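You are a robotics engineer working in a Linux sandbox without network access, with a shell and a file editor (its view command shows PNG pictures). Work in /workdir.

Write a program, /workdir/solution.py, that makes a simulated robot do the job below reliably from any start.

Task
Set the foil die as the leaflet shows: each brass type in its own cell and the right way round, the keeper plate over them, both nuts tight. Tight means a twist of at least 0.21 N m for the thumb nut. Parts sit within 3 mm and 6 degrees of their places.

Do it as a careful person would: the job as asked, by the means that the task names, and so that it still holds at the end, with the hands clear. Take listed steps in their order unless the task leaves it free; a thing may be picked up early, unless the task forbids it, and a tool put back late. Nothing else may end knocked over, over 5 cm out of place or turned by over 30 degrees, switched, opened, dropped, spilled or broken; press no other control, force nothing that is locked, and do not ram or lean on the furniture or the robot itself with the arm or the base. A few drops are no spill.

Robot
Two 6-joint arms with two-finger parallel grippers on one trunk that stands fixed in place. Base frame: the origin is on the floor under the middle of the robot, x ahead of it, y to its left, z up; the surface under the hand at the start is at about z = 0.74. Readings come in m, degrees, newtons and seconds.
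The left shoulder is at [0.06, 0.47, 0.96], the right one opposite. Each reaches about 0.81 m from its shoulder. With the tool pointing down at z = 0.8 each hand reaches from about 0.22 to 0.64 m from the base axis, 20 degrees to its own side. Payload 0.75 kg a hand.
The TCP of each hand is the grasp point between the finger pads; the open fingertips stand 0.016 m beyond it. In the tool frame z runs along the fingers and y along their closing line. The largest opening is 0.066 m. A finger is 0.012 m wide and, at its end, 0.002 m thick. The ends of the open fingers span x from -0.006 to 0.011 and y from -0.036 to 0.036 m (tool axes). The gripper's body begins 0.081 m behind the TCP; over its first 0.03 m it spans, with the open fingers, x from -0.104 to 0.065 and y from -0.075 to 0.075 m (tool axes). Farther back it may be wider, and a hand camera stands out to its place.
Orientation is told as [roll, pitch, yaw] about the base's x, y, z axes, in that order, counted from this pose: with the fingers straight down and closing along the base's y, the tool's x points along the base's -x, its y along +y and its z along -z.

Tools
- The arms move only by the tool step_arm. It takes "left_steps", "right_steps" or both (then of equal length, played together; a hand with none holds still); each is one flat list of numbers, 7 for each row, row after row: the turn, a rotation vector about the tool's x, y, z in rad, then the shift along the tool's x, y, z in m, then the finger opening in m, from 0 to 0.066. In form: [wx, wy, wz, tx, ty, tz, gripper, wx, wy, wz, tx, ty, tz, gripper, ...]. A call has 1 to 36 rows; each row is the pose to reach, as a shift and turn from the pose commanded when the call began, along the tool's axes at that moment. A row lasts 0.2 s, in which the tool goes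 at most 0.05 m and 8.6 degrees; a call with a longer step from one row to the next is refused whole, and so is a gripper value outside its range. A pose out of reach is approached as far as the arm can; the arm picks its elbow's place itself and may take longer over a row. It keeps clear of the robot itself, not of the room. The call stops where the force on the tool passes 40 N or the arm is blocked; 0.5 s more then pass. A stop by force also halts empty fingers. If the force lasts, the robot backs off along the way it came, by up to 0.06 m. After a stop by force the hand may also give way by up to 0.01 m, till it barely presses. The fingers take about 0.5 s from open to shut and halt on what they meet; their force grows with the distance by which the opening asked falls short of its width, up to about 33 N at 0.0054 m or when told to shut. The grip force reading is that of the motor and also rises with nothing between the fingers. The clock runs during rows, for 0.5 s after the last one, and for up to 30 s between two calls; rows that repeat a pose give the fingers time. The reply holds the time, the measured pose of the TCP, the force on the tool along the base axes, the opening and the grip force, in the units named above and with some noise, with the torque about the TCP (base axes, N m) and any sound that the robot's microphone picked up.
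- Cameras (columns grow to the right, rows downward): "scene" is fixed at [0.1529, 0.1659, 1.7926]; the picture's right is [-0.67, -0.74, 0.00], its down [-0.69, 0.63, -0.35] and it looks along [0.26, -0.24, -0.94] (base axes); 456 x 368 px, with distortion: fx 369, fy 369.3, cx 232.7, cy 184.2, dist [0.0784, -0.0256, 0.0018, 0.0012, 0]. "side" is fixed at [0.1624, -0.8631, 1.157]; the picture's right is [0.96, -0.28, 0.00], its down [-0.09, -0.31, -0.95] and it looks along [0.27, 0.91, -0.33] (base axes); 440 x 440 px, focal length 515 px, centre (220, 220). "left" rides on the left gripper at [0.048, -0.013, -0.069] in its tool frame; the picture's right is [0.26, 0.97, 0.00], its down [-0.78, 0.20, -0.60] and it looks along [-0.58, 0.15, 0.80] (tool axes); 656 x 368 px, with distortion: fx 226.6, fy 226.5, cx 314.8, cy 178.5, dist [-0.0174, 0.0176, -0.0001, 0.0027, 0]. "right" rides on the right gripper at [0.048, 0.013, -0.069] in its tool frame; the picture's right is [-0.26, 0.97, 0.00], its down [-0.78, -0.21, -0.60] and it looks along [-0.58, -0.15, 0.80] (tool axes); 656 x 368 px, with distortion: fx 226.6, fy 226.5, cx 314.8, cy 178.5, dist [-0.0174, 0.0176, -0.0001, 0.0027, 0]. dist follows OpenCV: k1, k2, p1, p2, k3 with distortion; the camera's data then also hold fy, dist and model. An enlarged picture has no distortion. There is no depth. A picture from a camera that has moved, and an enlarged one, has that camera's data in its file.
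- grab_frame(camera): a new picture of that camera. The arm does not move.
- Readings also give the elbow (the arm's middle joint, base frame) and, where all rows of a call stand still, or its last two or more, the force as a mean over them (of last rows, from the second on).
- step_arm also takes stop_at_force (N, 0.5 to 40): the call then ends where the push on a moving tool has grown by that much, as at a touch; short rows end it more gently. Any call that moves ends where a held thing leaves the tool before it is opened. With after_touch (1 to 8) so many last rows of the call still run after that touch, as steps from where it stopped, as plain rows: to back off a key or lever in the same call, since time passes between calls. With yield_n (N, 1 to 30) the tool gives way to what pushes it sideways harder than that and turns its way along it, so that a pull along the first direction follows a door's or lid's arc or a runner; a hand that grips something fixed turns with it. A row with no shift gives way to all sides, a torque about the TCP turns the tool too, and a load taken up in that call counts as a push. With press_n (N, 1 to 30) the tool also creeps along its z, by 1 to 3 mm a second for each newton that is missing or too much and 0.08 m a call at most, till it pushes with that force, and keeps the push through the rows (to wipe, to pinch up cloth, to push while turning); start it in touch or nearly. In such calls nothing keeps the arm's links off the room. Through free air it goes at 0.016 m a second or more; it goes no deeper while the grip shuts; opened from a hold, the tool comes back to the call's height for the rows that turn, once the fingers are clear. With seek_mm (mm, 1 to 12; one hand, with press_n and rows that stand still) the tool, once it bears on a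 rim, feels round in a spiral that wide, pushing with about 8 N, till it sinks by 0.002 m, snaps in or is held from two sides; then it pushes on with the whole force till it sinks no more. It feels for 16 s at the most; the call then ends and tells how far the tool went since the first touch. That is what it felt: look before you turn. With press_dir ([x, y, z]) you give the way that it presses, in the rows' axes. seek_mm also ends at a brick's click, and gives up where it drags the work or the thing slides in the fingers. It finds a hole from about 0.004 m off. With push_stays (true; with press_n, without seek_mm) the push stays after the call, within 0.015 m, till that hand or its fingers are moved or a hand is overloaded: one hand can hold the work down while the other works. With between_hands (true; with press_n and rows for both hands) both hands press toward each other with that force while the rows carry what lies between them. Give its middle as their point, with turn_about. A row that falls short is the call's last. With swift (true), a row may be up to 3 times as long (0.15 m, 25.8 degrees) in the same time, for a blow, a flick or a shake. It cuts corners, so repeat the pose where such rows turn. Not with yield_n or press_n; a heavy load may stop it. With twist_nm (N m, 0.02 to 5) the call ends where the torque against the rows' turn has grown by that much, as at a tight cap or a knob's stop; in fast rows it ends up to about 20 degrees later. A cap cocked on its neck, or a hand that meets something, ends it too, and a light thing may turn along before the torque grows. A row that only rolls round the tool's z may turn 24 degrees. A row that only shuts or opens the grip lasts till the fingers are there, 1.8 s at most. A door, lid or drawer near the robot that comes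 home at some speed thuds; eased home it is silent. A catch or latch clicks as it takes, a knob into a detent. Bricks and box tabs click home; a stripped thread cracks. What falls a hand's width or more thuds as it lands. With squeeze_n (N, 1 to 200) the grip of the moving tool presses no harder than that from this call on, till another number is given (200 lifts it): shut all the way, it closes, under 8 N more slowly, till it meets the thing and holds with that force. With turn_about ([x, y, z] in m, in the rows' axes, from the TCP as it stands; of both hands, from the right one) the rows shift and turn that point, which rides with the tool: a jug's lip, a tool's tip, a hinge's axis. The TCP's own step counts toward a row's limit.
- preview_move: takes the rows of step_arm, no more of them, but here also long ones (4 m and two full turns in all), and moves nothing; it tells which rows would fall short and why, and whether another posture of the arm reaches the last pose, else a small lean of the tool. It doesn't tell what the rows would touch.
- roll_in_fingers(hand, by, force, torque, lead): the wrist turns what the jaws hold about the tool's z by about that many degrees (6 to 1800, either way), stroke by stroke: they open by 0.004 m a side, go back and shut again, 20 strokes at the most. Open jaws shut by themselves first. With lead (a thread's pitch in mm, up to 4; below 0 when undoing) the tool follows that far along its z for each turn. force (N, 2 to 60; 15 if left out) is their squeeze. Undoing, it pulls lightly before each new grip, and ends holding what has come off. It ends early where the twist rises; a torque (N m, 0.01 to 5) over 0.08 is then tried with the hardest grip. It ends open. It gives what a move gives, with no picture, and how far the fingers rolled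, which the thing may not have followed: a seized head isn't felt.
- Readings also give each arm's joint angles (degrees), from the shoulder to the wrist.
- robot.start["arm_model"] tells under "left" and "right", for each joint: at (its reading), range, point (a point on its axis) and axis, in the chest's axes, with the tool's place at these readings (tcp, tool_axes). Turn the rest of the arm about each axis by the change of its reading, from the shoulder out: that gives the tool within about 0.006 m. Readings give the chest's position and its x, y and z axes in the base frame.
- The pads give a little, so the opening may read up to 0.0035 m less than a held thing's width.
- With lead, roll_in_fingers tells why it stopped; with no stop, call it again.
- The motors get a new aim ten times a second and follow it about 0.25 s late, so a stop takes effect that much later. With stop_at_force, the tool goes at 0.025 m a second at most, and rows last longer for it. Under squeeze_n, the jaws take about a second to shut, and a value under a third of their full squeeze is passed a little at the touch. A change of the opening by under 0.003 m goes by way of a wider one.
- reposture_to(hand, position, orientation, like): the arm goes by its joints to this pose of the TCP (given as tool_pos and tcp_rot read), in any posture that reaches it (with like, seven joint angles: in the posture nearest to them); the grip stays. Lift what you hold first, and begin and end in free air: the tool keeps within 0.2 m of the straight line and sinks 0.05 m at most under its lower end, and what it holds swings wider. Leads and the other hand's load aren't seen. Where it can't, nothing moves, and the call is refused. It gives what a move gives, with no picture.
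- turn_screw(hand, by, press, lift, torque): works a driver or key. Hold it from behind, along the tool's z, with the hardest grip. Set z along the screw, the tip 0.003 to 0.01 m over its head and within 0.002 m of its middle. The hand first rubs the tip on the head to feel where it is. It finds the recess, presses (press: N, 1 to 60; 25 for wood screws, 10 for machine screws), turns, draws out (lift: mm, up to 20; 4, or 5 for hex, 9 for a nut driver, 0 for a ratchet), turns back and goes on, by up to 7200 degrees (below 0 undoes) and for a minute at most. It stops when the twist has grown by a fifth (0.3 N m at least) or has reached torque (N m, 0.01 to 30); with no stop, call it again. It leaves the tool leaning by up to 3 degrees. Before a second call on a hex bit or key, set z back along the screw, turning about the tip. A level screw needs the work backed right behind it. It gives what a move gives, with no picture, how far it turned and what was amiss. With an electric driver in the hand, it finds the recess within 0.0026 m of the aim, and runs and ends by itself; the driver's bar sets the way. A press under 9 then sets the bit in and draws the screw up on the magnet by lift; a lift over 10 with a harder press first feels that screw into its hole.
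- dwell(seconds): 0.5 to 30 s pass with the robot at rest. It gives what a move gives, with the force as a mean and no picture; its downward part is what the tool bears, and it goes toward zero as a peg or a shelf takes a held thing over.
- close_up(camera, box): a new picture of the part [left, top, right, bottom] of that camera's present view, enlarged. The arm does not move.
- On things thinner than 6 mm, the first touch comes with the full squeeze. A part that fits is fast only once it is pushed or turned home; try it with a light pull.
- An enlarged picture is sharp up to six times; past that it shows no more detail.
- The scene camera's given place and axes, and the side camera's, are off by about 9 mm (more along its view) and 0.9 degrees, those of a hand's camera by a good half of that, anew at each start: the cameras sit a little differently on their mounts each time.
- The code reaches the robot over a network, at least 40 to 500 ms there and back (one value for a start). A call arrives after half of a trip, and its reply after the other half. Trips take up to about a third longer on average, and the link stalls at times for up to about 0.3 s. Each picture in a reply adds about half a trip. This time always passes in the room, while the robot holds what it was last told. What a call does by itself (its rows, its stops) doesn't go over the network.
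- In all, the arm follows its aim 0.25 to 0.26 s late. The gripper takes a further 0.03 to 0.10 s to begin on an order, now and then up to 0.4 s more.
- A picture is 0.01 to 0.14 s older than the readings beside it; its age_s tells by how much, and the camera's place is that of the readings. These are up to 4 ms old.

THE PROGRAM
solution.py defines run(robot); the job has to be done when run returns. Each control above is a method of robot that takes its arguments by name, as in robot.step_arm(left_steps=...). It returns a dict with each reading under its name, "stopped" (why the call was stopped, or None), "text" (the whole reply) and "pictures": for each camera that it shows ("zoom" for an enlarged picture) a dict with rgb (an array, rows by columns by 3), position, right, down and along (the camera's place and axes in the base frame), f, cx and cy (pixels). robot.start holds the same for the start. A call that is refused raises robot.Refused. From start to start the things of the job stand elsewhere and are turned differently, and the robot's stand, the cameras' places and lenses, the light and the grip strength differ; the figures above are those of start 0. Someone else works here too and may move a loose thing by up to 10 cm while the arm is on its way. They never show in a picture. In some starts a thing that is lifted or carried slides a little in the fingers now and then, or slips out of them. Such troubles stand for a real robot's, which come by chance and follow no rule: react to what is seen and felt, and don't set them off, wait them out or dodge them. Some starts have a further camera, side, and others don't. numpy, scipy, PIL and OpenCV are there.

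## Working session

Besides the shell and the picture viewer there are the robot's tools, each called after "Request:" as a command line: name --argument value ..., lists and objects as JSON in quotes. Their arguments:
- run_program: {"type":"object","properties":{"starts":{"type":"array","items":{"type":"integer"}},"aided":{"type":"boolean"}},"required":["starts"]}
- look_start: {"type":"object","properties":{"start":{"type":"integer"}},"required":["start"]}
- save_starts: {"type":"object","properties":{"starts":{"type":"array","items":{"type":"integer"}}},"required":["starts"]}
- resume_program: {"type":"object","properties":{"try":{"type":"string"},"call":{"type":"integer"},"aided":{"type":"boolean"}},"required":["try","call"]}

Start 0 reads:
time: 0.0
left_tool_pos: [0.3303, 0.1283, 1.0547]
left_tcp_rot: [0.5, 0.5, 0.0]
left_contact_force: [0.5, -0.4, 0.0]
left_torque: [0.01, -0.02, 0.02]
left_opening: 0.066
left_grip_force: 0.1
left_joint angles: [51.6, 15.8, 0.0, 70.1, 0.1, 94.9, 51.6]
left_elbow: [0.146, 0.3611, 1.233]
right_tool_pos: [0.3103, -0.1706, 1.0717]
right_tcp_rot: [-0.6, 0.3, 0.1]
right_contact_force: [0.5, 0.1, -0.2]
right_torque: [-0.04, 0.05, 0.04]
right_opening: 0.066
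right_grip_force: 0.1
right_joint angles: [50.2, 6.6, 0.0, 79.6, -0.1, 94.5, 50.0]
right_elbow: [0.12, -0.398, 1.2511]
chest position: [0.0001, 0.0, 0.96]
chest axes: [[1.0, -0.0002, 0.0], [0.0002, 1.0, 0.0], [0.0, 0.0, 1.0]]
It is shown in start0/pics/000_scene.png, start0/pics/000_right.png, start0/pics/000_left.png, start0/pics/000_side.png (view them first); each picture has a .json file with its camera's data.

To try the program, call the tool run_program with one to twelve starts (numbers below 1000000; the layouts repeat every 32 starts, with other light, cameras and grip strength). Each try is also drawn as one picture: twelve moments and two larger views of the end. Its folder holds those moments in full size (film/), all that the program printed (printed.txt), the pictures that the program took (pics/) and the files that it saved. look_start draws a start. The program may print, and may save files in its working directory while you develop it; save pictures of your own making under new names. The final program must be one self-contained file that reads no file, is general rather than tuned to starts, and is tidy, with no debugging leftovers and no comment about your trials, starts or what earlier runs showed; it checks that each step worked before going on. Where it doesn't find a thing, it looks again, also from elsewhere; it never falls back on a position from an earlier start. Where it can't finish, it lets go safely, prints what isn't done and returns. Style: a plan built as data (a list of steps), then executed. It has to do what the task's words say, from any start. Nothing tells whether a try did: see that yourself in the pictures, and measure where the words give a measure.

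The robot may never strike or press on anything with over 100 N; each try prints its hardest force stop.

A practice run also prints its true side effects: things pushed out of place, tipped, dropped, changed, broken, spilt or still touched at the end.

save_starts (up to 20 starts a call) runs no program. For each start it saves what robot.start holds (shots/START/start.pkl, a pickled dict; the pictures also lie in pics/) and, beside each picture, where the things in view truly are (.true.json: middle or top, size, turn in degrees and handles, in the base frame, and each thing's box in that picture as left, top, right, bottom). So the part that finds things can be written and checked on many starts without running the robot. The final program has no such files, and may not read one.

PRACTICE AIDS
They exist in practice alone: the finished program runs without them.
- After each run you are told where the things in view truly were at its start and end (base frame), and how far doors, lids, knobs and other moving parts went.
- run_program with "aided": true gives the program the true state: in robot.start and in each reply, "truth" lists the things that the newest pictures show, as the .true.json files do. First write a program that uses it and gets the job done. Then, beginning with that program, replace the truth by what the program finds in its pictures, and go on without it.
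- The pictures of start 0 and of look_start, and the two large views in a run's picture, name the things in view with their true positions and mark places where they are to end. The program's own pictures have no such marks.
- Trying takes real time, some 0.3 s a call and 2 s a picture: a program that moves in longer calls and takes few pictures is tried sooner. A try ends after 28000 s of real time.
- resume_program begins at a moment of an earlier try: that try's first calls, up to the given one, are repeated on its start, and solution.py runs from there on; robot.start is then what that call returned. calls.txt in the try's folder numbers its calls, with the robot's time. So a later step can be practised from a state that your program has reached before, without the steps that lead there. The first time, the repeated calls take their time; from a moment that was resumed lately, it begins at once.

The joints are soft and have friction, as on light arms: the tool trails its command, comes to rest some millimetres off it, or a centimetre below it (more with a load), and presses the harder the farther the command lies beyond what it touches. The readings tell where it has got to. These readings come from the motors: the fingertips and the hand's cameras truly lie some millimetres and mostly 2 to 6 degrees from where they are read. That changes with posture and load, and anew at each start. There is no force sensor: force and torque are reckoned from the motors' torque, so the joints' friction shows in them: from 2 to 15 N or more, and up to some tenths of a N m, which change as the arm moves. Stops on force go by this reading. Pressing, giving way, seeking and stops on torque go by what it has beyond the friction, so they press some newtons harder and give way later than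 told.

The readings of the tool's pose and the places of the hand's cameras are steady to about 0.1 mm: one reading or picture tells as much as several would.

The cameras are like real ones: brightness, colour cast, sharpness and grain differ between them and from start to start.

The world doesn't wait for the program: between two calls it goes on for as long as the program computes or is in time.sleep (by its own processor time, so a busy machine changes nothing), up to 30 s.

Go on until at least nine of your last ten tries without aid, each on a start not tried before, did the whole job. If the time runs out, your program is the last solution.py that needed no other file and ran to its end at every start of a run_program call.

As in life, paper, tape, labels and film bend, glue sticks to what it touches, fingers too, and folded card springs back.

```bash
cd /workdir; ls -laR . | head -50; cat start0/pics/*.json
```

```text
.:
total 16
drwxr-xr-x  4 agent agent 4096 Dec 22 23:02 .
drwxr-xr-x 22 root  root  4096 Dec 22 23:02 ..
drwxr-xr-x  2 agent agent 4096 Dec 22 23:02 pics
drwxr-xr-x  3 agent agent 4096 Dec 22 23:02 start0

./pics:
total 8
drwxr-xr-x 2 agent agent 4096 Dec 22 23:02 .
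drwxr-xr-x 4 agent agent 4096 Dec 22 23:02 ..

./start0:
total 12
drwxr-xr-x 3 agent agent 4096 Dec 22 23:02 .
drwxr-xr-x 4 agent agent 4096 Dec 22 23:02 ..
drwxr-xr-x 2 agent agent 4096 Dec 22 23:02 pics

./start0/pics:
total 1292
drwxr-xr-x 2 agent agent   4096 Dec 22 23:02 .
drwxr-xr-x 3 agent agent   4096 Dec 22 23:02 ..
-rw-r--r-- 1 agent agent    275 Jan  1  1970 000_left.json
-rw-r--r-- 1 agent agent 360662 Jan  1  1970 000_left.png
-rw-r--r-- 1 agent agent    280 Jan  1  1970 000_right.json
-rw-r--r-- 1 agent agent 326522 Jan  1  1970 000_right.png
-rw-r--r-- 1 agent agent    276 Jan  1  1970 000_scene.json
-rw-r--r-- 1 agent agent 273462 Jan  1  1970 000_scene.png
-rw-r--r-- 1 agent agent    197 Jan  1  1970 000_side.json
-rw-r--r-- 1 agent agent 329263 Jan  1  1970 000_side.png
{"position": [0.2836, 0.1146, 1.1234], "right": [-0.2567, 0.9664, 0.0104], "down": [0.78, 0.2008, 0.5927], "along": [0.5707, 0.1604, -0.8053], "f": 226.6, "cx": 314.8, "cy": 178.5, "fy": 226.5, "dist": [-0.0174, 0.0176, -0.0001, 0.0027, 0], "model": "radial", "age_s": 0.025}{"position": [0.2627, -0.1569, 1.1414], "right": [0.2539, 0.9672, -0.0115], "down": [0.7791, -0.1974, 0.5951], "along": [0.5732, -0.1601, -0.8036], "f": 226.6, "cx": 314.8, "cy": 178.5, "fy": 226.5, "dist": [-0.0174, 0.0176, -0.0001, 0.0027, 0], "model": "radial", "age_s": 0.029}{"position": [0.1529, 0.1659, 1.7926], "right": [-0.6741, -0.7386, 0.0], "down": [-0.6913, 0.6309, -0.3521], "along": [0.2601, -0.2374, -0.936], "f": 369.0, "cx": 232.7, "cy": 184.2, "fy": 369.3, "dist": [0.0784, -0.0256, 0.0018, 0.0012, 0], "model": "radial", "age_s": 0.046}{"position": [0.1624, -0.8631, 1.157], "right": [0.9588, -0.2842, 0.0], "down": [-0.0925, -0.312, -0.9456], "along": [0.2687, 0.9066, -0.3254], "f": 515.4, "cx": 220.0, "cy":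 220.0, "age_s": 0.033}
```

View /workdir/start0/pics/000_scene.png

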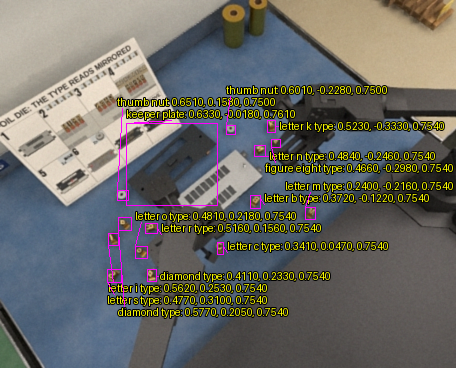

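View /workdir/start0/pics/000_right.png

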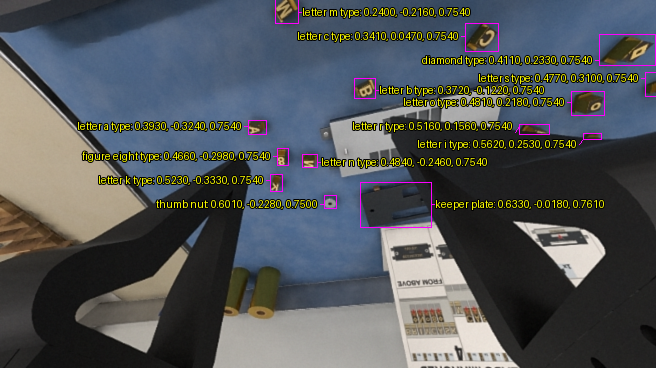

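View /workdir/start0/pics/000_left.png

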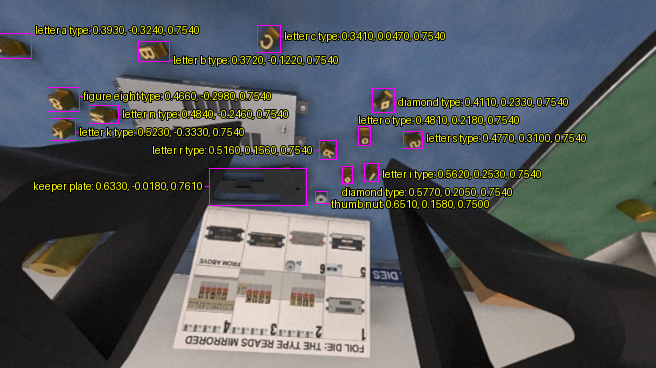

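View /workdir/start0/pics/000_side.png

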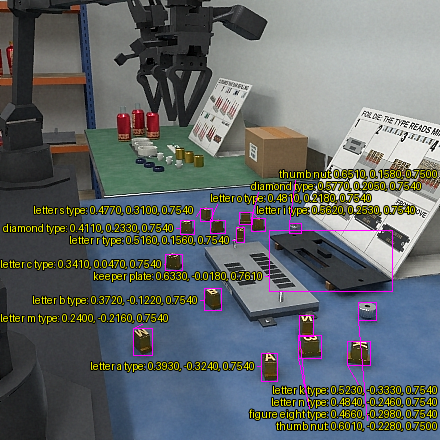

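Request:
save_starts --starts '[0,1,2,3,4,5,6,7,8,9,10,11,12,13,14,15]'

```text
shots/0: start.pkl, pics/000_scene.true.json, pics/000_right.true.json, pics/000_left.true.json, pics/000_side.true.json
shots/1: start.pkl, pics/000_scene.true.json, pics/000_right.true.json, pics/000_left.true.json, pics/000_side.true.json
shots/2: start.pkl, pics/000_scene.true.json, pics/000_right.true.json, pics/000_left.true.json, pics/000_side.true.json
shots/3: start.pkl, pics/000_scene.true.json, pics/000_right.true.json, pics/000_left.true.json, pics/000_side.true.json
shots/4: start.pkl, pics/000_scene.true.json, pics/000_right.true.json, pics/000_left.true.json, pics/000_side.true.json
shots/5: start.pkl, pics/000_scene.true.json, pics/000_right.true.json, pics/000_left.true.json, pics/000_side.true.json
shots/6: start.pkl, pics/000_scene.true.json, pics/000_right.true.json, pics/000_left.true.json, pics/000_side.true.json
shots/7: start.pkl, pics/000_scene.true.json, pics/000_right.true.json, pics/000_left.true.json, pics/000_side.true.json
shots/8: start.pkl, pics/000_scene.true.json, pics/000_right.true.json, pics/000_left.true.json, pics/000_side.true.json
shots/9: start.pkl, pics/000_scene.true.json, pics/000_right.true.json, pics/000_left.true.json, pics/000_side.true.json
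shots/10: start.pkl, pics/000_scene.true.json, pics/000_right.true.json, pics/000_left.true.json, pics/000_side.true.json
shots/11: start.pkl, pics/000_scene.true.json, pics/000_right.true.json, pics/000_left.true.json, pics/000_side.true.json
shots/12: start.pkl, pics/000_scene.true.json, pics/000_right.true.json, pics/000_left.true.json, pics/000_side.true.json
shots/13: start.pkl, pics/000_scene.true.json, pics/000_right.true.json, pics/000_left.true.json, pics/000_side.true.json
shots/14: start.pkl, pics/000_scene.true.json, pics/000_right.true.json, pics/000_left.true.json, pics/000_side.true.json
shots/15: start.pkl, pics/000_scene.true.json, pics/000_right.true.json, pics/000_left.true.json, pics/000_side.true.json
```

Request:
save_starts --starts '[16,17,18,19,20,21,22,23,24,25,26,27,28,29,30,31]'

```text
shots/16: start.pkl, pics/000_scene.true.json, pics/000_right.true.json, pics/000_left.true.json, pics/000_side.true.json
shots/17: start.pkl, pics/000_scene.true.json, pics/000_right.true.json, pics/000_left.true.json, pics/000_side.true.json
shots/18: start.pkl, pics/000_scene.true.json, pics/000_right.true.json, pics/000_left.true.json, pics/000_side.true.json
shots/19: start.pkl, pics/000_scene.true.json, pics/000_right.true.json, pics/000_left.true.json, pics/000_side.true.json
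shots/20: start.pkl, pics/000_scene.true.json, pics/000_right.true.json, pics/000_left.true.json, pics/000_side.true.json
shots/21: start.pkl, pics/000_scene.true.json, pics/000_right.true.json, pics/000_left.true.json, pics/000_side.true.json
shots/22: start.pkl, pics/000_scene.true.json, pics/000_right.true.json, pics/000_left.true.json, pics/000_side.true.json
shots/23: start.pkl, pics/000_scene.true.json, pics/000_right.true.json, pics/000_left.true.json, pics/000_side.true.json
shots/24: start.pkl, pics/000_scene.true.json, pics/000_right.true.json, pics/000_left.true.json, pics/000_side.true.json
shots/25: start.pkl, pics/000_scene.true.json, pics/000_right.true.json, pics/000_left.true.json, pics/000_side.true.json
shots/26: start.pkl, pics/000_scene.true.json, pics/000_right.true.json, pics/000_left.true.json, pics/000_side.true.json
shots/27: start.pkl, pics/000_scene.true.json, pics/000_right.true.json, pics/000_left.true.json, pics/000_side.true.json
shots/28: start.pkl, pics/000_scene.true.json, pics/000_right.true.json, pics/000_left.true.json, pics/000_side.true.json
shots/29: start.pkl, pics/000_scene.true.json, pics/000_right.true.json, pics/000_left.true.json, pics/000_side.true.json
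shots/30: start.pkl, pics/000_scene.true.json, pics/000_right.true.json, pics/000_left.true.json, pics/000_side.true.json
shots/31: start.pkl, pics/000_scene.true.json, pics/000_right.true.json, pics/000_left.true.json, pics/000_side.true.json
```

```bash
cd /workdir; ls shots/0 shots/0/pics; cat shots/0/pics/000_scene.true.json; echo; python3 -c "
import pickle
d=pickle.load(open('shots/0/start.pkl','rb'))
for k,v in d.items():
    if k=='pictures':
        for c,p in v.items(): print(c,{a:(b if a!='rgb' else b.shape) for a,b in p.items()})
    else: print(k,repr(v))
"; nproc; free -g; python3 -V; pip list 2>/dev/null
```

```text
shots/0:
pics
start.pkl

shots/0/pics:
000_left.json
000_left.png
000_left.true.json
000_right.json
000_right.png
000_right.true.json
000_scene.json
000_scene.png
000_scene.true.json
000_side.json
000_side.png
000_side.true.json
{"time_s": 0.0, "things": [{"name": "letter b type", "centre": [0.372, -0.122, 0.754], "size": [0.016, 0.03, 0.027], "yaw": -167.0, "tilt": 0, "foot_top_z": [0.74, 0.767], "box": [250, 195, 260, 208]}, {"name": "letter r type", "centre": [0.516, 0.156, 0.754], "size": [0.016, 0.03, 0.027], "yaw": 156.0, "tilt": 0, "foot_top_z": [0.74, 0.767], "box": [145, 223, 157, 233]}, {"name": "letter i type", "centre": [0.562, 0.253, 0.754], "size": [0.016, 0.03, 0.027], "yaw": -106.0, "tilt": 0, "foot_top_z": [0.74, 0.767], "box": [108, 233, 118, 245]}, {"name": "letter m type", "centre": [0.24, -0.216, 0.754], "size": [0.016, 0.03, 0.027], "yaw": -161.0, "tilt": 0, "foot_top_z": [0.74, 0.767], "box": [305, 207, 315, 219]}, {"name": "letter c type", "centre": [0.341, 0.047, 0.754], "size": [0.016, 0.03, 0.027], "yaw": 51.0, "tilt": 0, "foot_top_z": [0.74, 0.767], "box": [217, 242, 223, 254]}, {"name": "letter a type", "centre":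 [0.393, -0.324, 0.754], "size": [0.016, 0.03, 0.027], "yaw": -10.0, "tilt": 0, "foot_top_z": [0.74, 0.767]}, {"name": "letter s type", "centre": [0.477, 0.31, 0.754], "size": [0.016, 0.03, 0.027], "yaw": -162.0, "tilt": 0, "foot_top_z": [0.74, 0.767], "box": [107, 269, 121, 282]}, {"name": "letter k type", "centre": [0.523, -0.333, 0.754], "size": [0.016, 0.03, 0.027], "yaw": 62.0, "tilt": 0, "foot_top_z": [0.74, 0.767], "box": [267, 120, 275, 132]}, {"name": "diamond type", "centre": [0.411, 0.233, 0.754], "size": [0.016, 0.03, 0.027], "yaw": -119.0, "tilt": 0, "foot_top_z": [0.74, 0.767], "box": [147, 269, 156, 281]}, {"name": "letter n type", "centre": [0.484, -0.246, 0.754], "size": [0.016, 0.03, 0.027], "yaw": -14.0, "tilt": 0, "foot_top_z": [0.74, 0.767], "box": [254, 145, 265, 156]}, {"name": "letter o type", "centre": [0.481, 0.218, 0.754], "size": [0.016, 0.03, 0.027], "yaw": -81.0, "tilt": 0, "foot_top_z": [0.74, 0.767], "box": [135, 246, 147, 258]}, {"name": "figure eight type", "centre": [0.466, -0.298, 0.754], "size": [0.016, 0.03, 0.027], "yaw": -99.0, "tilt": 0, "foot_top_z": [0.74, 0.767], "box": [271, 139, 280, 147]}, {"name": "diamond type", "centre": [0.577, 0.205, 0.754], "size": [0.016, 0.03, 0.027], "yaw": -85.0, "tilt": 0, "foot_top_z": [0.74, 0.767], "box": [118, 217, 131, 230]}, {"name": "keeper plate", "centre": [0.633, -0.018, 0.761], "size": [0.276, 0.108, 0.014], "yaw": -85.0, "tilt": 0, "foot_top_z": [0.754, 0.768], "box": [126, 123, 217, 205]}, {"name": "thumb nut", "centre": [0.651, 0.158, 0.75], "size": [0.028, 0.028, 0.02], "yaw": -102.0, "tilt": 0, "foot_top_z": [0.74, 0.76], "box": [117, 190, 128, 200]}, {"name": "thumb nut", "centre": [0.601, -0.228, 0.75], "size": [0.028, 0.028, 0.02], "yaw": -83.0, "tilt": 0, "foot_top_z": [0.74, 0.76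], "box": [226, 125, 235, 134]}]}
stopped None
text 'time: 0.0\nleft_tool_pos: [0.3303, 0.1283, 1.0547]\nleft_tcp_rot: [0.5, 0.5, 0.0]\nleft_contact_force: [0.5, -0.4, 0.0]\nleft_torque: [0.01, -0.02, 0.02]\nleft_opening: 0.066\nleft_grip_force: 0.1\nleft_joint angles: [51.6, 15.8, 0.0, 70.1, 0.1, 94.9, 51.6]\nleft_elbow: [0.146, 0.3611, 1.233]\nright_tool_pos: [0.3103, -0.1706, 1.0717]\nright_tcp_rot: [-0.6, 0.3, 0.1]\nright_contact_force: [0.5, 0.1, -0.2]\nright_torque: [-0.04, 0.05, 0.04]\nright_opening: 0.066\nright_grip_force: 0.1\nright_joint angles: [50.2, 6.6, 0.0, 79.6, -0.1, 94.5, 50.0]\nright_elbow: [0.12, -0.398, 1.2511]\nchest position: [0.0001, 0.0, 0.96]\nchest axes: [[1.0, -0.0002, 0.0], [0.0002, 1.0, 0.0], [0.0, 0.0, 1.0]]'
time 0.0
left_tool_pos [0.3303, 0.1283, 1.0547]
left_tcp_rot [0.5, 0.5, 0.0]
left_contact_force [0.5, -0.4, 0.0]
left_torque [0.01, -0.02, 0.02]
left_opening 0.066
left_grip_force 0.1
left_joint angles [51.6, 15.8, 0.0, 70.1, 0.1, 94.9, 51.6]
left_elbow [0.146, 0.3611, 1.233]
right_tool_pos [0.3103, -0.1706, 1.0717]
right_tcp_rot [-0.6, 0.3, 0.1]
right_contact_force [0.5, 0.1, -0.2]
right_torque [-0.04, 0.05, 0.04]
right_opening 0.066
right_grip_force 0.1
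right_joint angles [50.2, 6.6, 0.0, 79.6, -0.1, 94.5, 50.0]
right_elbow [0.12, -0.398, 1.2511]
chest position [0.0001, 0.0, 0.96]
chest axes [[1.0, -0.0002, 0.0], [0.0002, 1.0, 0.0], [0.0, 0.0, 1.0]]
scene {'position': array([0.1529, 0.1659, 1.7926]), 'right': array([-0.6741, -0.7386,  0.    ]), 'down': array([-0.6913,  0.6309, -0.3521]), 'along': array([ 0.2601, -0.2374, -0.936 ]), 'f': 369.0, 'cx': 232.7, 'cy': 184.2, 'fy': 369.3, 'dist': array([ 0.0784, -0.0256,  0.0018,  0.0012,  0.    ]), 'model': 'radial', 'age_s': 0.046, 'rgb': (368, 456, 3)}
right {'position': array([ 0.2627, -0.1569,  1.1414]), 'right': array([ 0.2539,  0.9672, -0.0115]), 'down': array([ 0.7791, -0.1974,  0.5951]), 'along': array([ 0.5732, -0.1601, -0.8036]), 'f': 226.6, 'cx': 314.8, 'cy': 178.5, 'fy': 226.5, 'dist': array([-0.0174,  0.0176, -0.0001,  0.0027,  0.    ]), 'model': 'radial', 'age_s': 0.029, 'rgb': (368, 656, 3)}
left {'position': array([0.2836, 0.1146, 1.1234]), 'right': array([-0.2567,  0.9664,  0.0104]), 'down': array([0.78  , 0.2008, 0.5927]), 'along': array([ 0.5707,  0.1604, -0.8053]), 'f': 226.6, 'cx': 314.8, 'cy': 178.5, 'fy': 226.5, 'dist': array([-0.0174,  0.0176, -0.0001,  0.0027,  0.    ]), 'model': 'radial', 'age_s': 0.025, 'rgb': (368, 656, 3)}
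side {'position': array([ 0.1624, -0.8631,  1.157 ]), 'right': array([ 0.9588, -0.2842,  0.    ]), 'down': array([-0.0925, -0.312 , -0.9456]), 'along': array([ 0.2687,  0.9066, -0.3254]), 'f': 515.4, 'cx': 220.0, 'cy': 220.0, 'age_s': 0.033, 'rgb': (440, 440, 3)}
arm_model {'left': {'at': [51.62, 15.78, 0.0, 70.08, 0.07, 94.88, 51.56], 'range': [[-175.0, 175.0], [-104.0, 70.0], [0.0, 0.0], [2.0, 178.0], [-175.0, 175.0], [-105.0, 126.0], [-175.0, 175.0]], 'point': [[0.06, 0.47, -0.048], [0.06, 0.47, 0.0], [0.06, 0.47, 0.0], [0.1462, 0.3611, 0.2725], [0.2701, 0.2048, 0.287], [0.332, 0.1266, 0.2942], [0.3311, 0.1276, 0.1895]], 'axis': [[0.0, 0.0, -1.0], [0.7839, 0.6209, 0.0], [0.0, 0.0, 0.0], [0.7839, 0.6209, 0.0], [-0.6193, 0.7818, -0.0723], [0.7839, 0.6208, -0.0013], [0.009, -0.0093, 0.9999]], 'slides': [False, False, False, False, False, False, False], 'tcp': [0.3303, 0.1284, 0.0945], 'tool_axes': [[-1.0, 0.0002, 0.0082], [0.0003, 1.0, 0.0093], [-0.0082, 0.0093, -0.9999]]}, 'right': {'at': [50.16, 6.55, 0.0, 79.59, -0.08, 94.55, 50.03], 'range': [[-175.0, 175.0], [-104.0, 70.0], [0.0, 0.0], [2.0, 178.0], [-175.0, 175.0], [-105.0, 126.0], [-175.0, 175.0]], 'point': [[0.06, -0.47, -0.0481], [0.06, -0.47, 0.0], [0.06, -0.47, 0.0], [0.1198, -0.3983, 0.2912], [0.2477, -0.2451, 0.3047], [0.3116, -0.1685, 0.3114], [0.3109, -0.1695, 0.2067]], 'axis': [[0.0, 0.0, 1.0], [-0.7678, 0.6407, 0.0], [0.0, 0.0, 0.0], [-0.7678, 0.6407, 0.0], [0.6392, 0.7661, 0.0673], [-0.7677, 0.6408, -0.0015], [-0.0066, -0.0102, -0.9999]], 'slides': [False, False, False, False, False, False, False], 'tcp': [0.3104, -0.1705, 0.1117], 'tool_axes': [[-1.0, -0.0013, 0.0058], [-0.0013, 0.9999, -0.0102], [-0.0058, -0.0102, -0.9999]]}}
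2
               total        used        free      shared  buff/cache   available
Mem:               3           0           3           0           0           3
Swap:              0           0           0
Python 3.13.15
```

View /workdir/v/a.png

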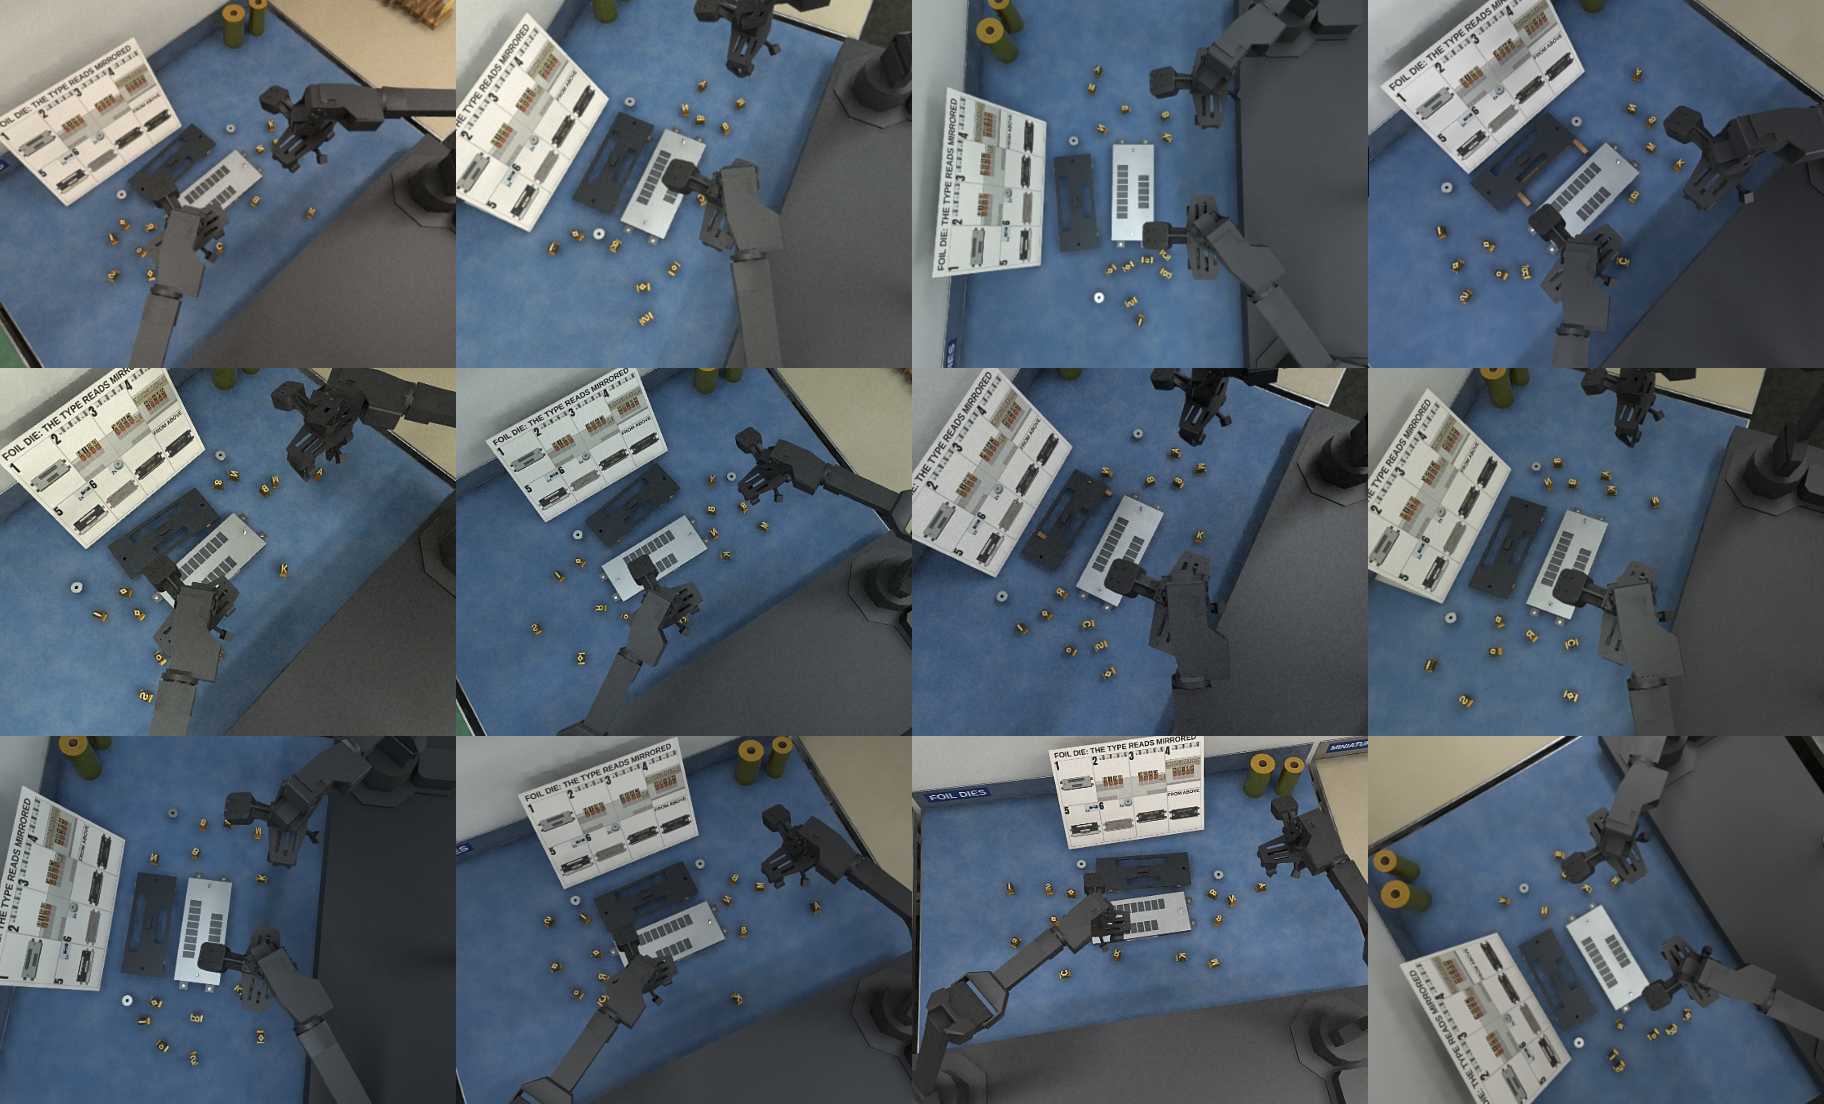

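```bash
cd /workdir; cat > tr.py <<'E'
import json,glob,pickle,sys
def truth(s):
    T={}
    for f in glob.glob(f'/workdir/shots/{s}/pics/*.true.json'):
        for t in json.load(open(f))['things']:
            T[(t['name'],tuple(t['centre']))]=t
    return list(T.values())
if __name__=='__main__':
  for s in range(32):
    T=truth(s)
    d=pickle.load(open(f'shots/{s}/start.pkl','rb'))
    print(s,len(T),list(d['pictures']),d['chest position'],d['left_tool_pos'],d['right_tool_pos'])
    print('   ',' '.join(f"{t['name'].replace('letter ','').replace(' type','')[:3]}({t['centre'][0]:.2f},{t['centre'][1]:.2f},{t['yaw']:.0f})" for t in sorted(T,key=lambda t:t['name'])))
E
python3 tr.py
cat > solution.py <<'E'
import numpy as np, cv2
def run(robot):
    def sv(n,r):
        for c,p in r['pictures'].items():
            cv2.imwrite(f'{n}_{c}.png',p['rgb'][...,::-1])
            print(n,c,{a:(b if a!='rgb' else b.shape) for a,b in p.items()})
    r=robot.close_up(camera='left',box=[170,200,390,360]); sv('a',r); print(r['text'])
    r=robot.close_up(camera='left',box=[180,265,280,340]); sv('b',r)
    r=robot.close_up(camera='left',box=[270,265,370,340]); sv('c',r)
    r=robot.close_up(camera='left',box=[190,205,290,280]); sv('d',r)
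    r=robot.close_up(camera='left',box=[275,205,375,280]); sv('e',r)
    r=robot.close_up(camera='left',box=[110,60,320,170]); sv('f',r)
    r=robot.close_up(camera='scene',box=[0,30,190,210]); sv('g',r)
    r=robot.close_up(camera='side',box=[180,200,400,340]); sv('h',r)
    r=robot.close_up(camera='side',box=[230,290,330,390]); sv('i',r)
E
```

```text
0 16 ['scene', 'right', 'left', 'side'] [0.0001, 0.0, 0.96] [0.3303, 0.1283, 1.0547] [0.3103, -0.1706, 1.0717]
    dia(0.41,0.23,-119) dia(0.58,0.20,-85) fig(0.47,-0.30,-99) kee(0.63,-0.02,-85) a(0.39,-0.32,-10) b(0.37,-0.12,-167) c(0.34,0.05,51) i(0.56,0.25,-106) k(0.52,-0.33,62) m(0.24,-0.22,-161) n(0.48,-0.25,-14) o(0.48,0.22,-81) r(0.52,0.16,156) s(0.48,0.31,-162) thu(0.65,0.16,-102) thu(0.60,-0.23,-83)
1 16 ['scene', 'right', 'left', 'side'] [0.0001, 0.0001, 0.96] [0.2856, 0.051, 1.0458] [0.3781, -0.2829, 1.0317]
    dia(0.41,0.21,-60) dia(0.62,0.17,-95) fig(0.39,-0.26,-128) kee(0.62,-0.05,-90) a(0.49,-0.36,165) b(0.46,-0.26,117) c(0.37,-0.04,-125) i(0.66,0.22,6) k(0.38,-0.09,134) m(0.37,-0.35,-29) n(0.51,-0.27,-151) o(0.36,0.14,-10) r(0.52,0.15,176) s(0.38,0.28,-33) thu(0.57,0.14,-123) thu(0.66,-0.23,148)
2 16 ['scene', 'right', 'left', 'side'] [-0.0, 0.0, 0.96] [0.3313, 0.1272, 1.054] [0.3181, -0.1559, 1.0631]
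    dia(0.49,0.21,-57) dia(0.54,0.22,132) fig(0.50,-0.25,98) kee(0.64,0.03,-84) a(0.58,-0.37,156) b(0.38,-0.23,-57) c(0.38,0.18,49) i(0.45,0.36,164) k(0.38,-0.16,-112) m(0.60,-0.31,162) n(0.57,-0.19,67) o(0.43,0.20,-92) r(0.38,0.23,-120) s(0.48,0.31,-62) thu(0.57,0.30,-164) thu(0.65,-0.15,-123)
3 16 ['scene', 'right', 'left', 'side'] [-0.0, 0.0001, 0.96] [0.3273, 0.1349, 0.9944] [0.2659, -0.1163, 1.0818]
    dia(0.57,0.34,14) dia(0.56,0.25,-83) fig(0.49,-0.27,-6) kee(0.65,0.04,-90) a(0.61,-0.34,20) b(0.38,-0.09,-172) c(0.29,0.05,120) i(0.67,0.31,-119) k(0.36,-0.23,0) m(0.44,-0.21,-78) n(0.55,-0.26,-68) o(0.48,0.28,-70) r(0.45,0.23,-124) s(0.51,0.37,9) thu(0.74,0.23,85) thu(0.63,-0.13,173)
4 16 ['scene', 'right', 'left', 'side'] [0.0, -0.0003, 0.96] [0.3439, 0.0832, 0.9876] [0.409, -0.2855, 1.0291]
    dia(0.51,0.16,-86) dia(0.57,0.15,-53) fig(0.62,-0.22,132) kee(0.62,-0.03,-97) a(0.45,-0.44,-160) b(0.52,-0.30,-94) c(0.30,0.09,143) i(0.57,0.23,-67) k(0.34,-0.17,38) m(0.52,-0.34,55) n(0.61,-0.27,-56) o(0.39,0.19,-93) r(0.37,0.03,5) s(0.35,0.27,112) thu(0.66,0.22,-94) thu(0.68,-0.28,-21)
5 16 ['scene', 'right', 'left', 'side'] [-0.0, 0.0, 0.96] [0.2824, 0.0684, 1.0713] [0.416, -0.2907, 1.0061]
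    dia(0.35,0.31,59) dia(0.58,0.19,-61) fig(0.47,-0.30,96) kee(0.64,-0.03,-81) a(0.58,-0.27,45) b(0.51,-0.21,-40) c(0.28,0.03,-10) i(0.58,0.25,-80) k(0.37,-0.17,-28) m(0.38,-0.31,-60) n(0.45,-0.18,-86) o(0.38,0.15,-56) r(0.43,0.20,147) s(0.48,0.38,87) thu(0.65,0.15,135) thu(0.56,-0.32,-6)
6 16 ['scene', 'right', 'left', 'side'] [-0.0, -0.0001, 0.96] [0.283, 0.066, 1.0872] [0.4028, -0.321, 0.9879]
    dia(0.36,0.24,-35) dia(0.57,0.18,-99) fig(0.42,-0.29,-94) kee(0.65,-0.06,-93) a(0.47,-0.37,-78) b(0.49,-0.26,140) c(0.46,0.16,-52) i(0.61,0.24,-110) k(0.30,-0.17,13) m(0.38,-0.35,121) n(0.61,-0.23,-72) o(0.47,0.24,-93) r(0.56,0.12,-100) s(0.41,0.19,-42) thu(0.69,0.19,-160) thu(0.58,-0.37,-54)
7 16 ['scene', 'right', 'left', 'side'] [0.0001, -0.0001, 0.96] [0.2835, 0.0633, 1.0828] [0.4039, -0.367, 1.0047]
    dia(0.35,0.20,-90) dia(0.58,0.10,-139) fig(0.62,-0.37,-63) kee(0.64,-0.09,-89) a(0.47,-0.38,-82) b(0.55,-0.32,99) c(0.39,0.09,-52) i(0.69,0.25,-173) k(0.44,-0.34,-73) m(0.32,-0.35,40) n(0.62,-0.30,-135) o(0.56,0.17,-62) r(0.49,0.11,-111) s(0.57,0.29,74) thu(0.69,0.14,-119) thu(0.67,-0.34,-34)
8 16 ['scene', 'right', 'left', 'side'] [-0.0, -0.0, 0.9601] [0.3366, 0.1114, 1.0161] [0.3202, -0.1513, 1.0676]
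    dia(0.29,0.26,-172) dia(0.57,0.20,76) fig(0.52,-0.30,-10) kee(0.62,0.00,-90) a(0.45,-0.31,-104) b(0.53,-0.21,-18) c(0.36,0.15,-126) i(0.60,0.25,99) k(0.34,-0.16,85) m(0.36,-0.29,6) n(0.64,-0.18,-5) o(0.54,0.31,-121) r(0.46,0.23,89) s(0.46,0.33,19) thu(0.65,0.21,67) thu(0.60,-0.32,-37)
9 16 ['scene', 'right', 'left', 'side'] [-0.0, -0.0, 0.9599] [0.3457, 0.075, 0.9632] [0.4215, -0.3265, 1.0441]
    dia(0.53,0.26,177) dia(0.52,0.14,-28) fig(0.41,-0.24,-112) kee(0.62,-0.04,-89) a(0.40,-0.46,-96) b(0.56,-0.29,-146) c(0.40,0.17,-157) i(0.63,0.14,118) k(0.26,-0.15,-75) m(0.51,-0.35,-25) n(0.51,-0.24,-55) o(0.44,0.23,127) r(0.45,0.15,-35) s(0.66,0.23,-147) thu(0.69,0.14,107) thu(0.65,-0.22,-91)
10 16 ['scene', 'right', 'left', 'side'] [-0.0, 0.0001, 0.96] [0.348, 0.0631, 0.9625] [0.4235, -0.3823, 1.0565]
    dia(0.50,0.19,126) dia(0.58,0.13,-12) fig(0.43,-0.27,-124) kee(0.62,-0.08,-94) a(0.52,-0.42,-176) b(0.52,-0.27,139) c(0.34,0.17,-179) i(0.62,0.31,93) k(0.34,-0.15,-4) m(0.31,-0.24,11) n(0.49,-0.32,-77) o(0.45,0.30,-127) r(0.37,0.03,63) s(0.60,0.20,-87) thu(0.67,0.10,-87) thu(0.57,-0.30,103)
11 16 ['scene', 'right', 'left', 'side'] [-0.0, 0.0, 0.9601] [0.3491, 0.0573, 0.9621] [0.3486, -0.2312, 1.0399]
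    dia(0.37,0.20,-39) dia(0.55,0.13,-4) fig(0.45,-0.38,50) kee(0.64,-0.07,-92) a(0.65,-0.35,52) b(0.46,-0.32,108) c(0.41,0.14,-171) i(0.61,0.19,-77) k(0.43,-0.25,-147) m(0.34,-0.23,-74) n(0.56,-0.26,144) o(0.48,0.20,-82) r(0.43,0.22,97) s(0.61,0.23,-84) thu(0.67,0.11,-73) thu(0.58,-0.35,72)
12 16 ['scene', 'right', 'left', 'side'] [-0.0001, 0.0002, 0.9599] [0.2881, 0.0363, 1.0605] [0.3416, -0.2413, 1.0936]
    dia(0.41,0.14,-70) dia(0.60,0.13,-117) fig(0.63,-0.39,73) kee(0.66,-0.12,-92) a(0.48,-0.53,-22) b(0.44,-0.32,-67) c(0.35,0.04,-85) i(0.52,0.21,-108) k(0.34,-0.21,-80) m(0.51,-0.37,178) n(0.51,-0.32,100) o(0.50,0.13,-105) r(0.57,0.06,19) s(0.42,0.28,-168) thu(0.62,0.19,-75) thu(0.68,-0.34,-171)
13 16 ['scene', 'right', 'left', 'side'] [-0.0001, -0.0001, 0.96] [0.2826, 0.0649, 1.0665] [0.3729, -0.2575, 0.9894]
    dia(0.27,0.13,144) dia(0.58,0.15,-122) fig(0.42,-0.35,-15) kee(0.62,-0.06,-84) a(0.58,-0.35,-175) b(0.48,-0.29,140) c(0.28,0.05,96) i(0.66,0.26,-117) k(0.41,-0.30,-90) m(0.25,-0.26,167) n(0.54,-0.30,14) o(0.43,0.10,-87) r(0.52,0.11,-153) s(0.37,0.34,68) thu(0.61,0.19,-96) thu(0.65,-0.27,0)
14 16 ['scene', 'right', 'left', 'side'] [-0.0001, 0.0, 0.9599] [0.3514, 0.042, 0.962] [0.3608, -0.3201, 0.9963]
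    dia(0.48,0.15,69) dia(0.62,0.13,-77) fig(0.49,-0.40,-105) kee(0.63,-0.10,-80) a(0.45,-0.37,178) b(0.47,-0.30,-153) c(0.27,0.04,168) i(0.64,0.17,-94) k(0.36,-0.24,16) m(0.24,-0.26,3) n(0.53,-0.30,-103) o(0.37,0.08,61) r(0.42,0.14,-132) s(0.52,0.28,133) thu(0.55,0.12,-123) thu(0.69,-0.29,85)
15 16 ['scene', 'right', 'left', 'side'] [0.0001, 0.0002, 0.9601] [0.2841, 0.0583, 1.0626] [0.461, -0.3812, 1.0286]
    dia(0.50,0.10,-45) dia(0.62,0.14,-53) fig(0.54,-0.40,-80) kee(0.62,-0.10,-87) a(0.38,-0.44,-74) b(0.55,-0.34,88) c(0.31,0.00,-47) i(0.60,0.21,-73) k(0.49,-0.34,150) m(0.34,-0.28,74) n(0.61,-0.27,85) o(0.46,0.20,-65) r(0.39,0.14,-87) s(0.35,0.23,106) thu(0.63,0.09,-57) thu(0.67,-0.39,-34)
16 16 ['scene', 'right', 'left', 'side'] [0.0, -0.0001, 0.96] [0.3499, 0.0536, 0.9626] [0.3062, -0.1782, 1.0714]
    dia(0.33,0.17,-142) dia(0.55,0.21,-72) fig(0.58,-0.32,96) kee(0.63,0.02,-94) a(0.38,-0.36,-71) b(0.51,-0.26,-82) c(0.24,0.10,-19) i(0.66,0.26,-63) k(0.36,-0.09,0) m(0.28,-0.27,167) n(0.57,-0.26,-18) o(0.42,0.29,-104) r(0.40,0.18,-101) s(0.46,0.23,113) thu(0.49,0.28,-89) thu(0.68,-0.26,-140)
17 16 ['scene', 'right', 'left', 'side'] [0.0002, -0.0, 0.96] [0.3242, 0.1421, 1.0476] [0.342, -0.0907, 0.9937]
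    dia(0.44,0.37,64) dia(0.47,0.32,-90) fig(0.38,-0.17,-132) kee(0.63,0.08,-90) a(0.61,-0.20,-59) b(0.53,-0.15,-57) c(0.43,0.32,-17) i(0.52,0.29,135) k(0.33,-0.09,-10) m(0.31,-0.15,39) n(0.63,-0.10,78) o(0.56,0.34,-67) r(0.37,0.20,146) s(0.65,0.43,-37) thu(0.58,0.29,-61) thu(0.67,-0.18,123)
18 16 ['scene', 'right', 'left', 'side'] [0.0, -0.0, 0.96] [0.2807, 0.0741, 1.0777] [0.3393, -0.2454, 1.047]
    dia(0.30,0.26,170) dia(0.47,0.26,8) fig(0.58,-0.32,0) kee(0.65,-0.05,-88) a(0.51,-0.43,-58) b(0.50,-0.22,-81) c(0.36,0.18,74) i(0.54,0.20,-96) k(0.39,-0.17,-112) m(0.44,-0.32,79) n(0.54,-0.27,-42) o(0.38,0.26,-87) r(0.47,0.19,16) s(0.51,0.33,-44) thu(0.59,0.14,-163) thu(0.63,-0.28,-147)
19 16 ['scene', 'right', 'left', 'side'] [-0.0001, -0.0001, 0.9601] [0.351, 0.046, 1.0084] [0.4468, -0.3401, 1.001]
    dia(0.41,0.20,-76) dia(0.58,0.13,-51) fig(0.49,-0.36,-33) kee(0.64,-0.09,-98) a(0.40,-0.40,-176) b(0.49,-0.29,70) c(0.47,0.12,146) i(0.65,0.18,-83) k(0.38,-0.21,129) m(0.30,-0.28,-172) n(0.59,-0.28,-102) o(0.54,0.21,-63) r(0.36,0.11,-117) s(0.62,0.24,32) thu(0.67,0.12,143) thu(0.67,-0.27,63)
20 16 ['scene', 'right', 'left', 'side'] [-0.0001, -0.0, 0.9601] [0.3477, 0.0636, 0.9631] [0.3438, -0.2382, 1.0947]
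    dia(0.41,0.31,-13) dia(0.55,0.19,96) fig(0.47,-0.30,-92) kee(0.63,-0.01,-95) a(0.39,-0.39,-19) b(0.45,-0.23,153) c(0.34,0.19,-102) i(0.47,0.31,-128) k(0.51,-0.20,-65) m(0.33,-0.26,-134) n(0.52,-0.25,28) o(0.56,0.31,-110) r(0.50,0.22,-122) s(0.42,0.25,-12) thu(0.66,0.23,-123) thu(0.66,-0.19,-86)
21 16 ['scene', 'right', 'left', 'side'] [-0.0, -0.0001, 0.9599] [0.3245, 0.142, 0.9985] [0.274, -0.0951, 1.0695]
    dia(0.33,0.29,-157) dia(0.52,0.25,-13) fig(0.41,-0.21,26) kee(0.64,0.07,-89) a(0.53,-0.29,162) b(0.62,-0.12,150) c(0.45,0.26,126) i(0.56,0.32,-151) k(0.47,-0.16,-48) m(0.39,-0.16,176) n(0.52,-0.15,-114) o(0.46,0.34,-90) r(0.36,0.19,116) s(0.60,0.41,11) thu(0.63,0.27,-64) thu(0.57,-0.24,26)
22 16 ['scene', 'right', 'left', 'side'] [-0.0, 0.0, 0.9599] [0.2832, 0.0643, 1.0508] [0.3764, -0.1819, 0.9882]
    dia(0.37,0.35,-175) dia(0.57,0.20,-81) fig(0.51,-0.29,-131) kee(0.63,0.02,-84) a(0.48,-0.37,94) b(0.36,-0.11,43) c(0.34,0.11,-11) i(0.48,0.34,90) k(0.29,-0.16,-99) m(0.44,-0.34,-12) n(0.48,-0.21,154) o(0.58,0.30,136) r(0.49,0.21,155) s(0.63,0.30,-167) thu(0.67,0.23,-170) thu(0.68,-0.23,135)
23 16 ['scene', 'right', 'left', 'side'] [-0.0002, 0.0, 0.9599] [0.2655, 0.1165, 1.0815] [0.2775, -0.084, 1.0872]
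    dia(0.50,0.27,-73) dia(0.52,0.23,-94) fig(0.52,-0.21,-75) kee(0.63,0.05,-90) a(0.36,-0.25,102) b(0.54,-0.16,12) c(0.42,0.27,-5) i(0.50,0.39,50) k(0.45,-0.13,-24) m(0.40,-0.20,94) n(0.58,-0.12,-10) o(0.58,0.32,-50) r(0.58,0.23,-102) s(0.46,0.49,-179) thu(0.67,0.30,122) thu(0.59,-0.19,85)
24 16 ['scene', 'right', 'left', 'side'] [-0.0, -0.0001, 0.9602] [0.3301, 0.1287, 1.0025] [0.2627, -0.1238, 1.0781]
    dia(0.28,0.17,-105) dia(0.46,0.27,-101) fig(0.63,-0.22,-176) kee(0.63,0.04,-90) a(0.45,-0.37,62) b(0.48,-0.22,-34) c(0.47,0.23,-96) i(0.66,0.27,-57) k(0.37,-0.14,-65) m(0.57,-0.29,149) n(0.67,-0.19,165) o(0.38,0.22,-53) r(0.38,0.17,92) s(0.56,0.36,24) thu(0.55,0.22,95) thu(0.58,-0.14,105)
25 16 ['scene', 'right', 'left', 'side'] [-0.0001, 0.0002, 0.96] [0.3479, 0.0632, 0.9909] [0.3136, -0.1653, 1.0773]
    dia(0.49,0.20,19) dia(0.62,0.19,76) fig(0.53,-0.28,-121) kee(0.62,0.01,-88) a(0.54,-0.40,24) b(0.42,-0.23,49) c(0.30,0.03,77) i(0.63,0.27,-27) k(0.44,-0.28,-139) m(0.29,-0.31,-45) n(0.58,-0.23,122) o(0.47,0.25,-126) r(0.34,0.14,18) s(0.58,0.30,-73) thu(0.70,0.23,109) thu(0.64,-0.18,-153)
26 16 ['scene', 'right', 'left', 'side'] [-0.0, -0.0, 0.9599] [0.3513, 0.0438, 1.0069] [0.4126, -0.3684, 1.0744]
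    dia(0.43,0.20,173) dia(0.56,0.07,151) fig(0.47,-0.35,-121) kee(0.63,-0.10,-91) a(0.54,-0.35,111) b(0.51,-0.28,51) c(0.46,0.13,-120) i(0.63,0.14,-129) k(0.42,-0.37,153) m(0.30,-0.32,123) n(0.56,-0.30,-144) o(0.43,0.26,35) r(0.55,0.12,165) s(0.56,0.27,16) thu(0.66,0.07,-30) thu(0.66,-0.32,-169)
27 16 ['scene', 'right', 'left', 'side'] [-0.0, -0.0, 0.96] [0.3455, 0.0789, 1.0363] [0.4175, -0.3576, 1.0272]
    dia(0.32,0.12,-93) dia(0.51,0.16,-98) fig(0.61,-0.40,-176) kee(0.62,-0.07,-82) a(0.54,-0.38,29) b(0.48,-0.33,-36) c(0.36,-0.01,-96) i(0.57,0.18,34) k(0.41,-0.37,-113) m(0.47,-0.41,100) n(0.58,-0.28,-129) o(0.43,0.23,122) r(0.52,0.11,-82) s(0.47,0.31,130) thu(0.62,0.18,174) thu(0.64,-0.26,34)
28 16 ['scene', 'right', 'left', 'side'] [-0.0001, -0.0, 0.96] [0.348, 0.0671, 1.0332] [0.3548, -0.2211, 1.0069]
    dia(0.41,0.26,-61) dia(0.62,0.18,-114) fig(0.53,-0.29,144) kee(0.64,-0.04,-81) a(0.48,-0.39,39) b(0.57,-0.22,112) c(0.35,0.15,-46) i(0.63,0.22,98) k(0.37,-0.24,177) m(0.26,-0.25,-4) n(0.69,-0.26,-72) o(0.48,0.22,-95) r(0.44,0.16,-93) s(0.47,0.32,-35) thu(0.69,0.18,-20) thu(0.60,-0.29,-93)
29 16 ['scene', 'right', 'left', 'side'] [-0.0001, 0.0001, 0.96] [0.3499, 0.0533, 1.0144] [0.3381, -0.2471, 1.0394]
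    dia(0.40,0.23,158) dia(0.45,0.14,-163) fig(0.44,-0.39,-92) kee(0.62,-0.10,-94) a(0.59,-0.46,-47) b(0.37,-0.20,-134) c(0.33,0.04,-113) i(0.59,0.12,170) k(0.32,-0.22,46) m(0.41,-0.33,-36) n(0.56,-0.28,115) o(0.38,0.09,-79) r(0.44,0.09,-165) s(0.51,0.27,-166) thu(0.66,0.14,-29) thu(0.50,-0.39,174)
30 16 ['scene', 'right', 'left', 'side'] [0.0001, -0.0001, 0.96] [0.2763, 0.0886, 1.08] [0.3877, -0.1562, 0.9631]
    dia(0.41,0.27,-42) dia(0.57,0.20,125) fig(0.56,-0.23,-110) kee(0.64,0.02,-97) a(0.62,-0.31,71) b(0.50,-0.13,-113) c(0.34,0.30,-124) i(0.64,0.31,-59) k(0.34,-0.10,158) m(0.35,-0.25,-130) n(0.50,-0.18,102) o(0.61,0.26,31) r(0.50,0.25,159) s(0.58,0.31,-114) thu(0.69,0.29,-164) thu(0.69,-0.21,168)
31 16 ['scene', 'right', 'left', 'side'] [0.0, 0.0001, 0.9599] [0.3529, 0.0246, 0.9616] [0.3483, -0.2317, 1.0212]
    dia(0.44,0.14,-87) dia(0.58,0.12,-70) fig(0.56,-0.33,-174) kee(0.63,-0.07,-96) a(0.55,-0.46,-27) b(0.55,-0.25,11) c(0.38,0.09,-3) i(0.58,0.20,-127) k(0.32,-0.25,-117) m(0.39,-0.34,-26) n(0.61,-0.30,21) o(0.51,0.18,57) r(0.52,0.08,-116) s(0.47,0.23,-106) thu(0.68,0.12,160) thu(0.68,-0.32,179)
```

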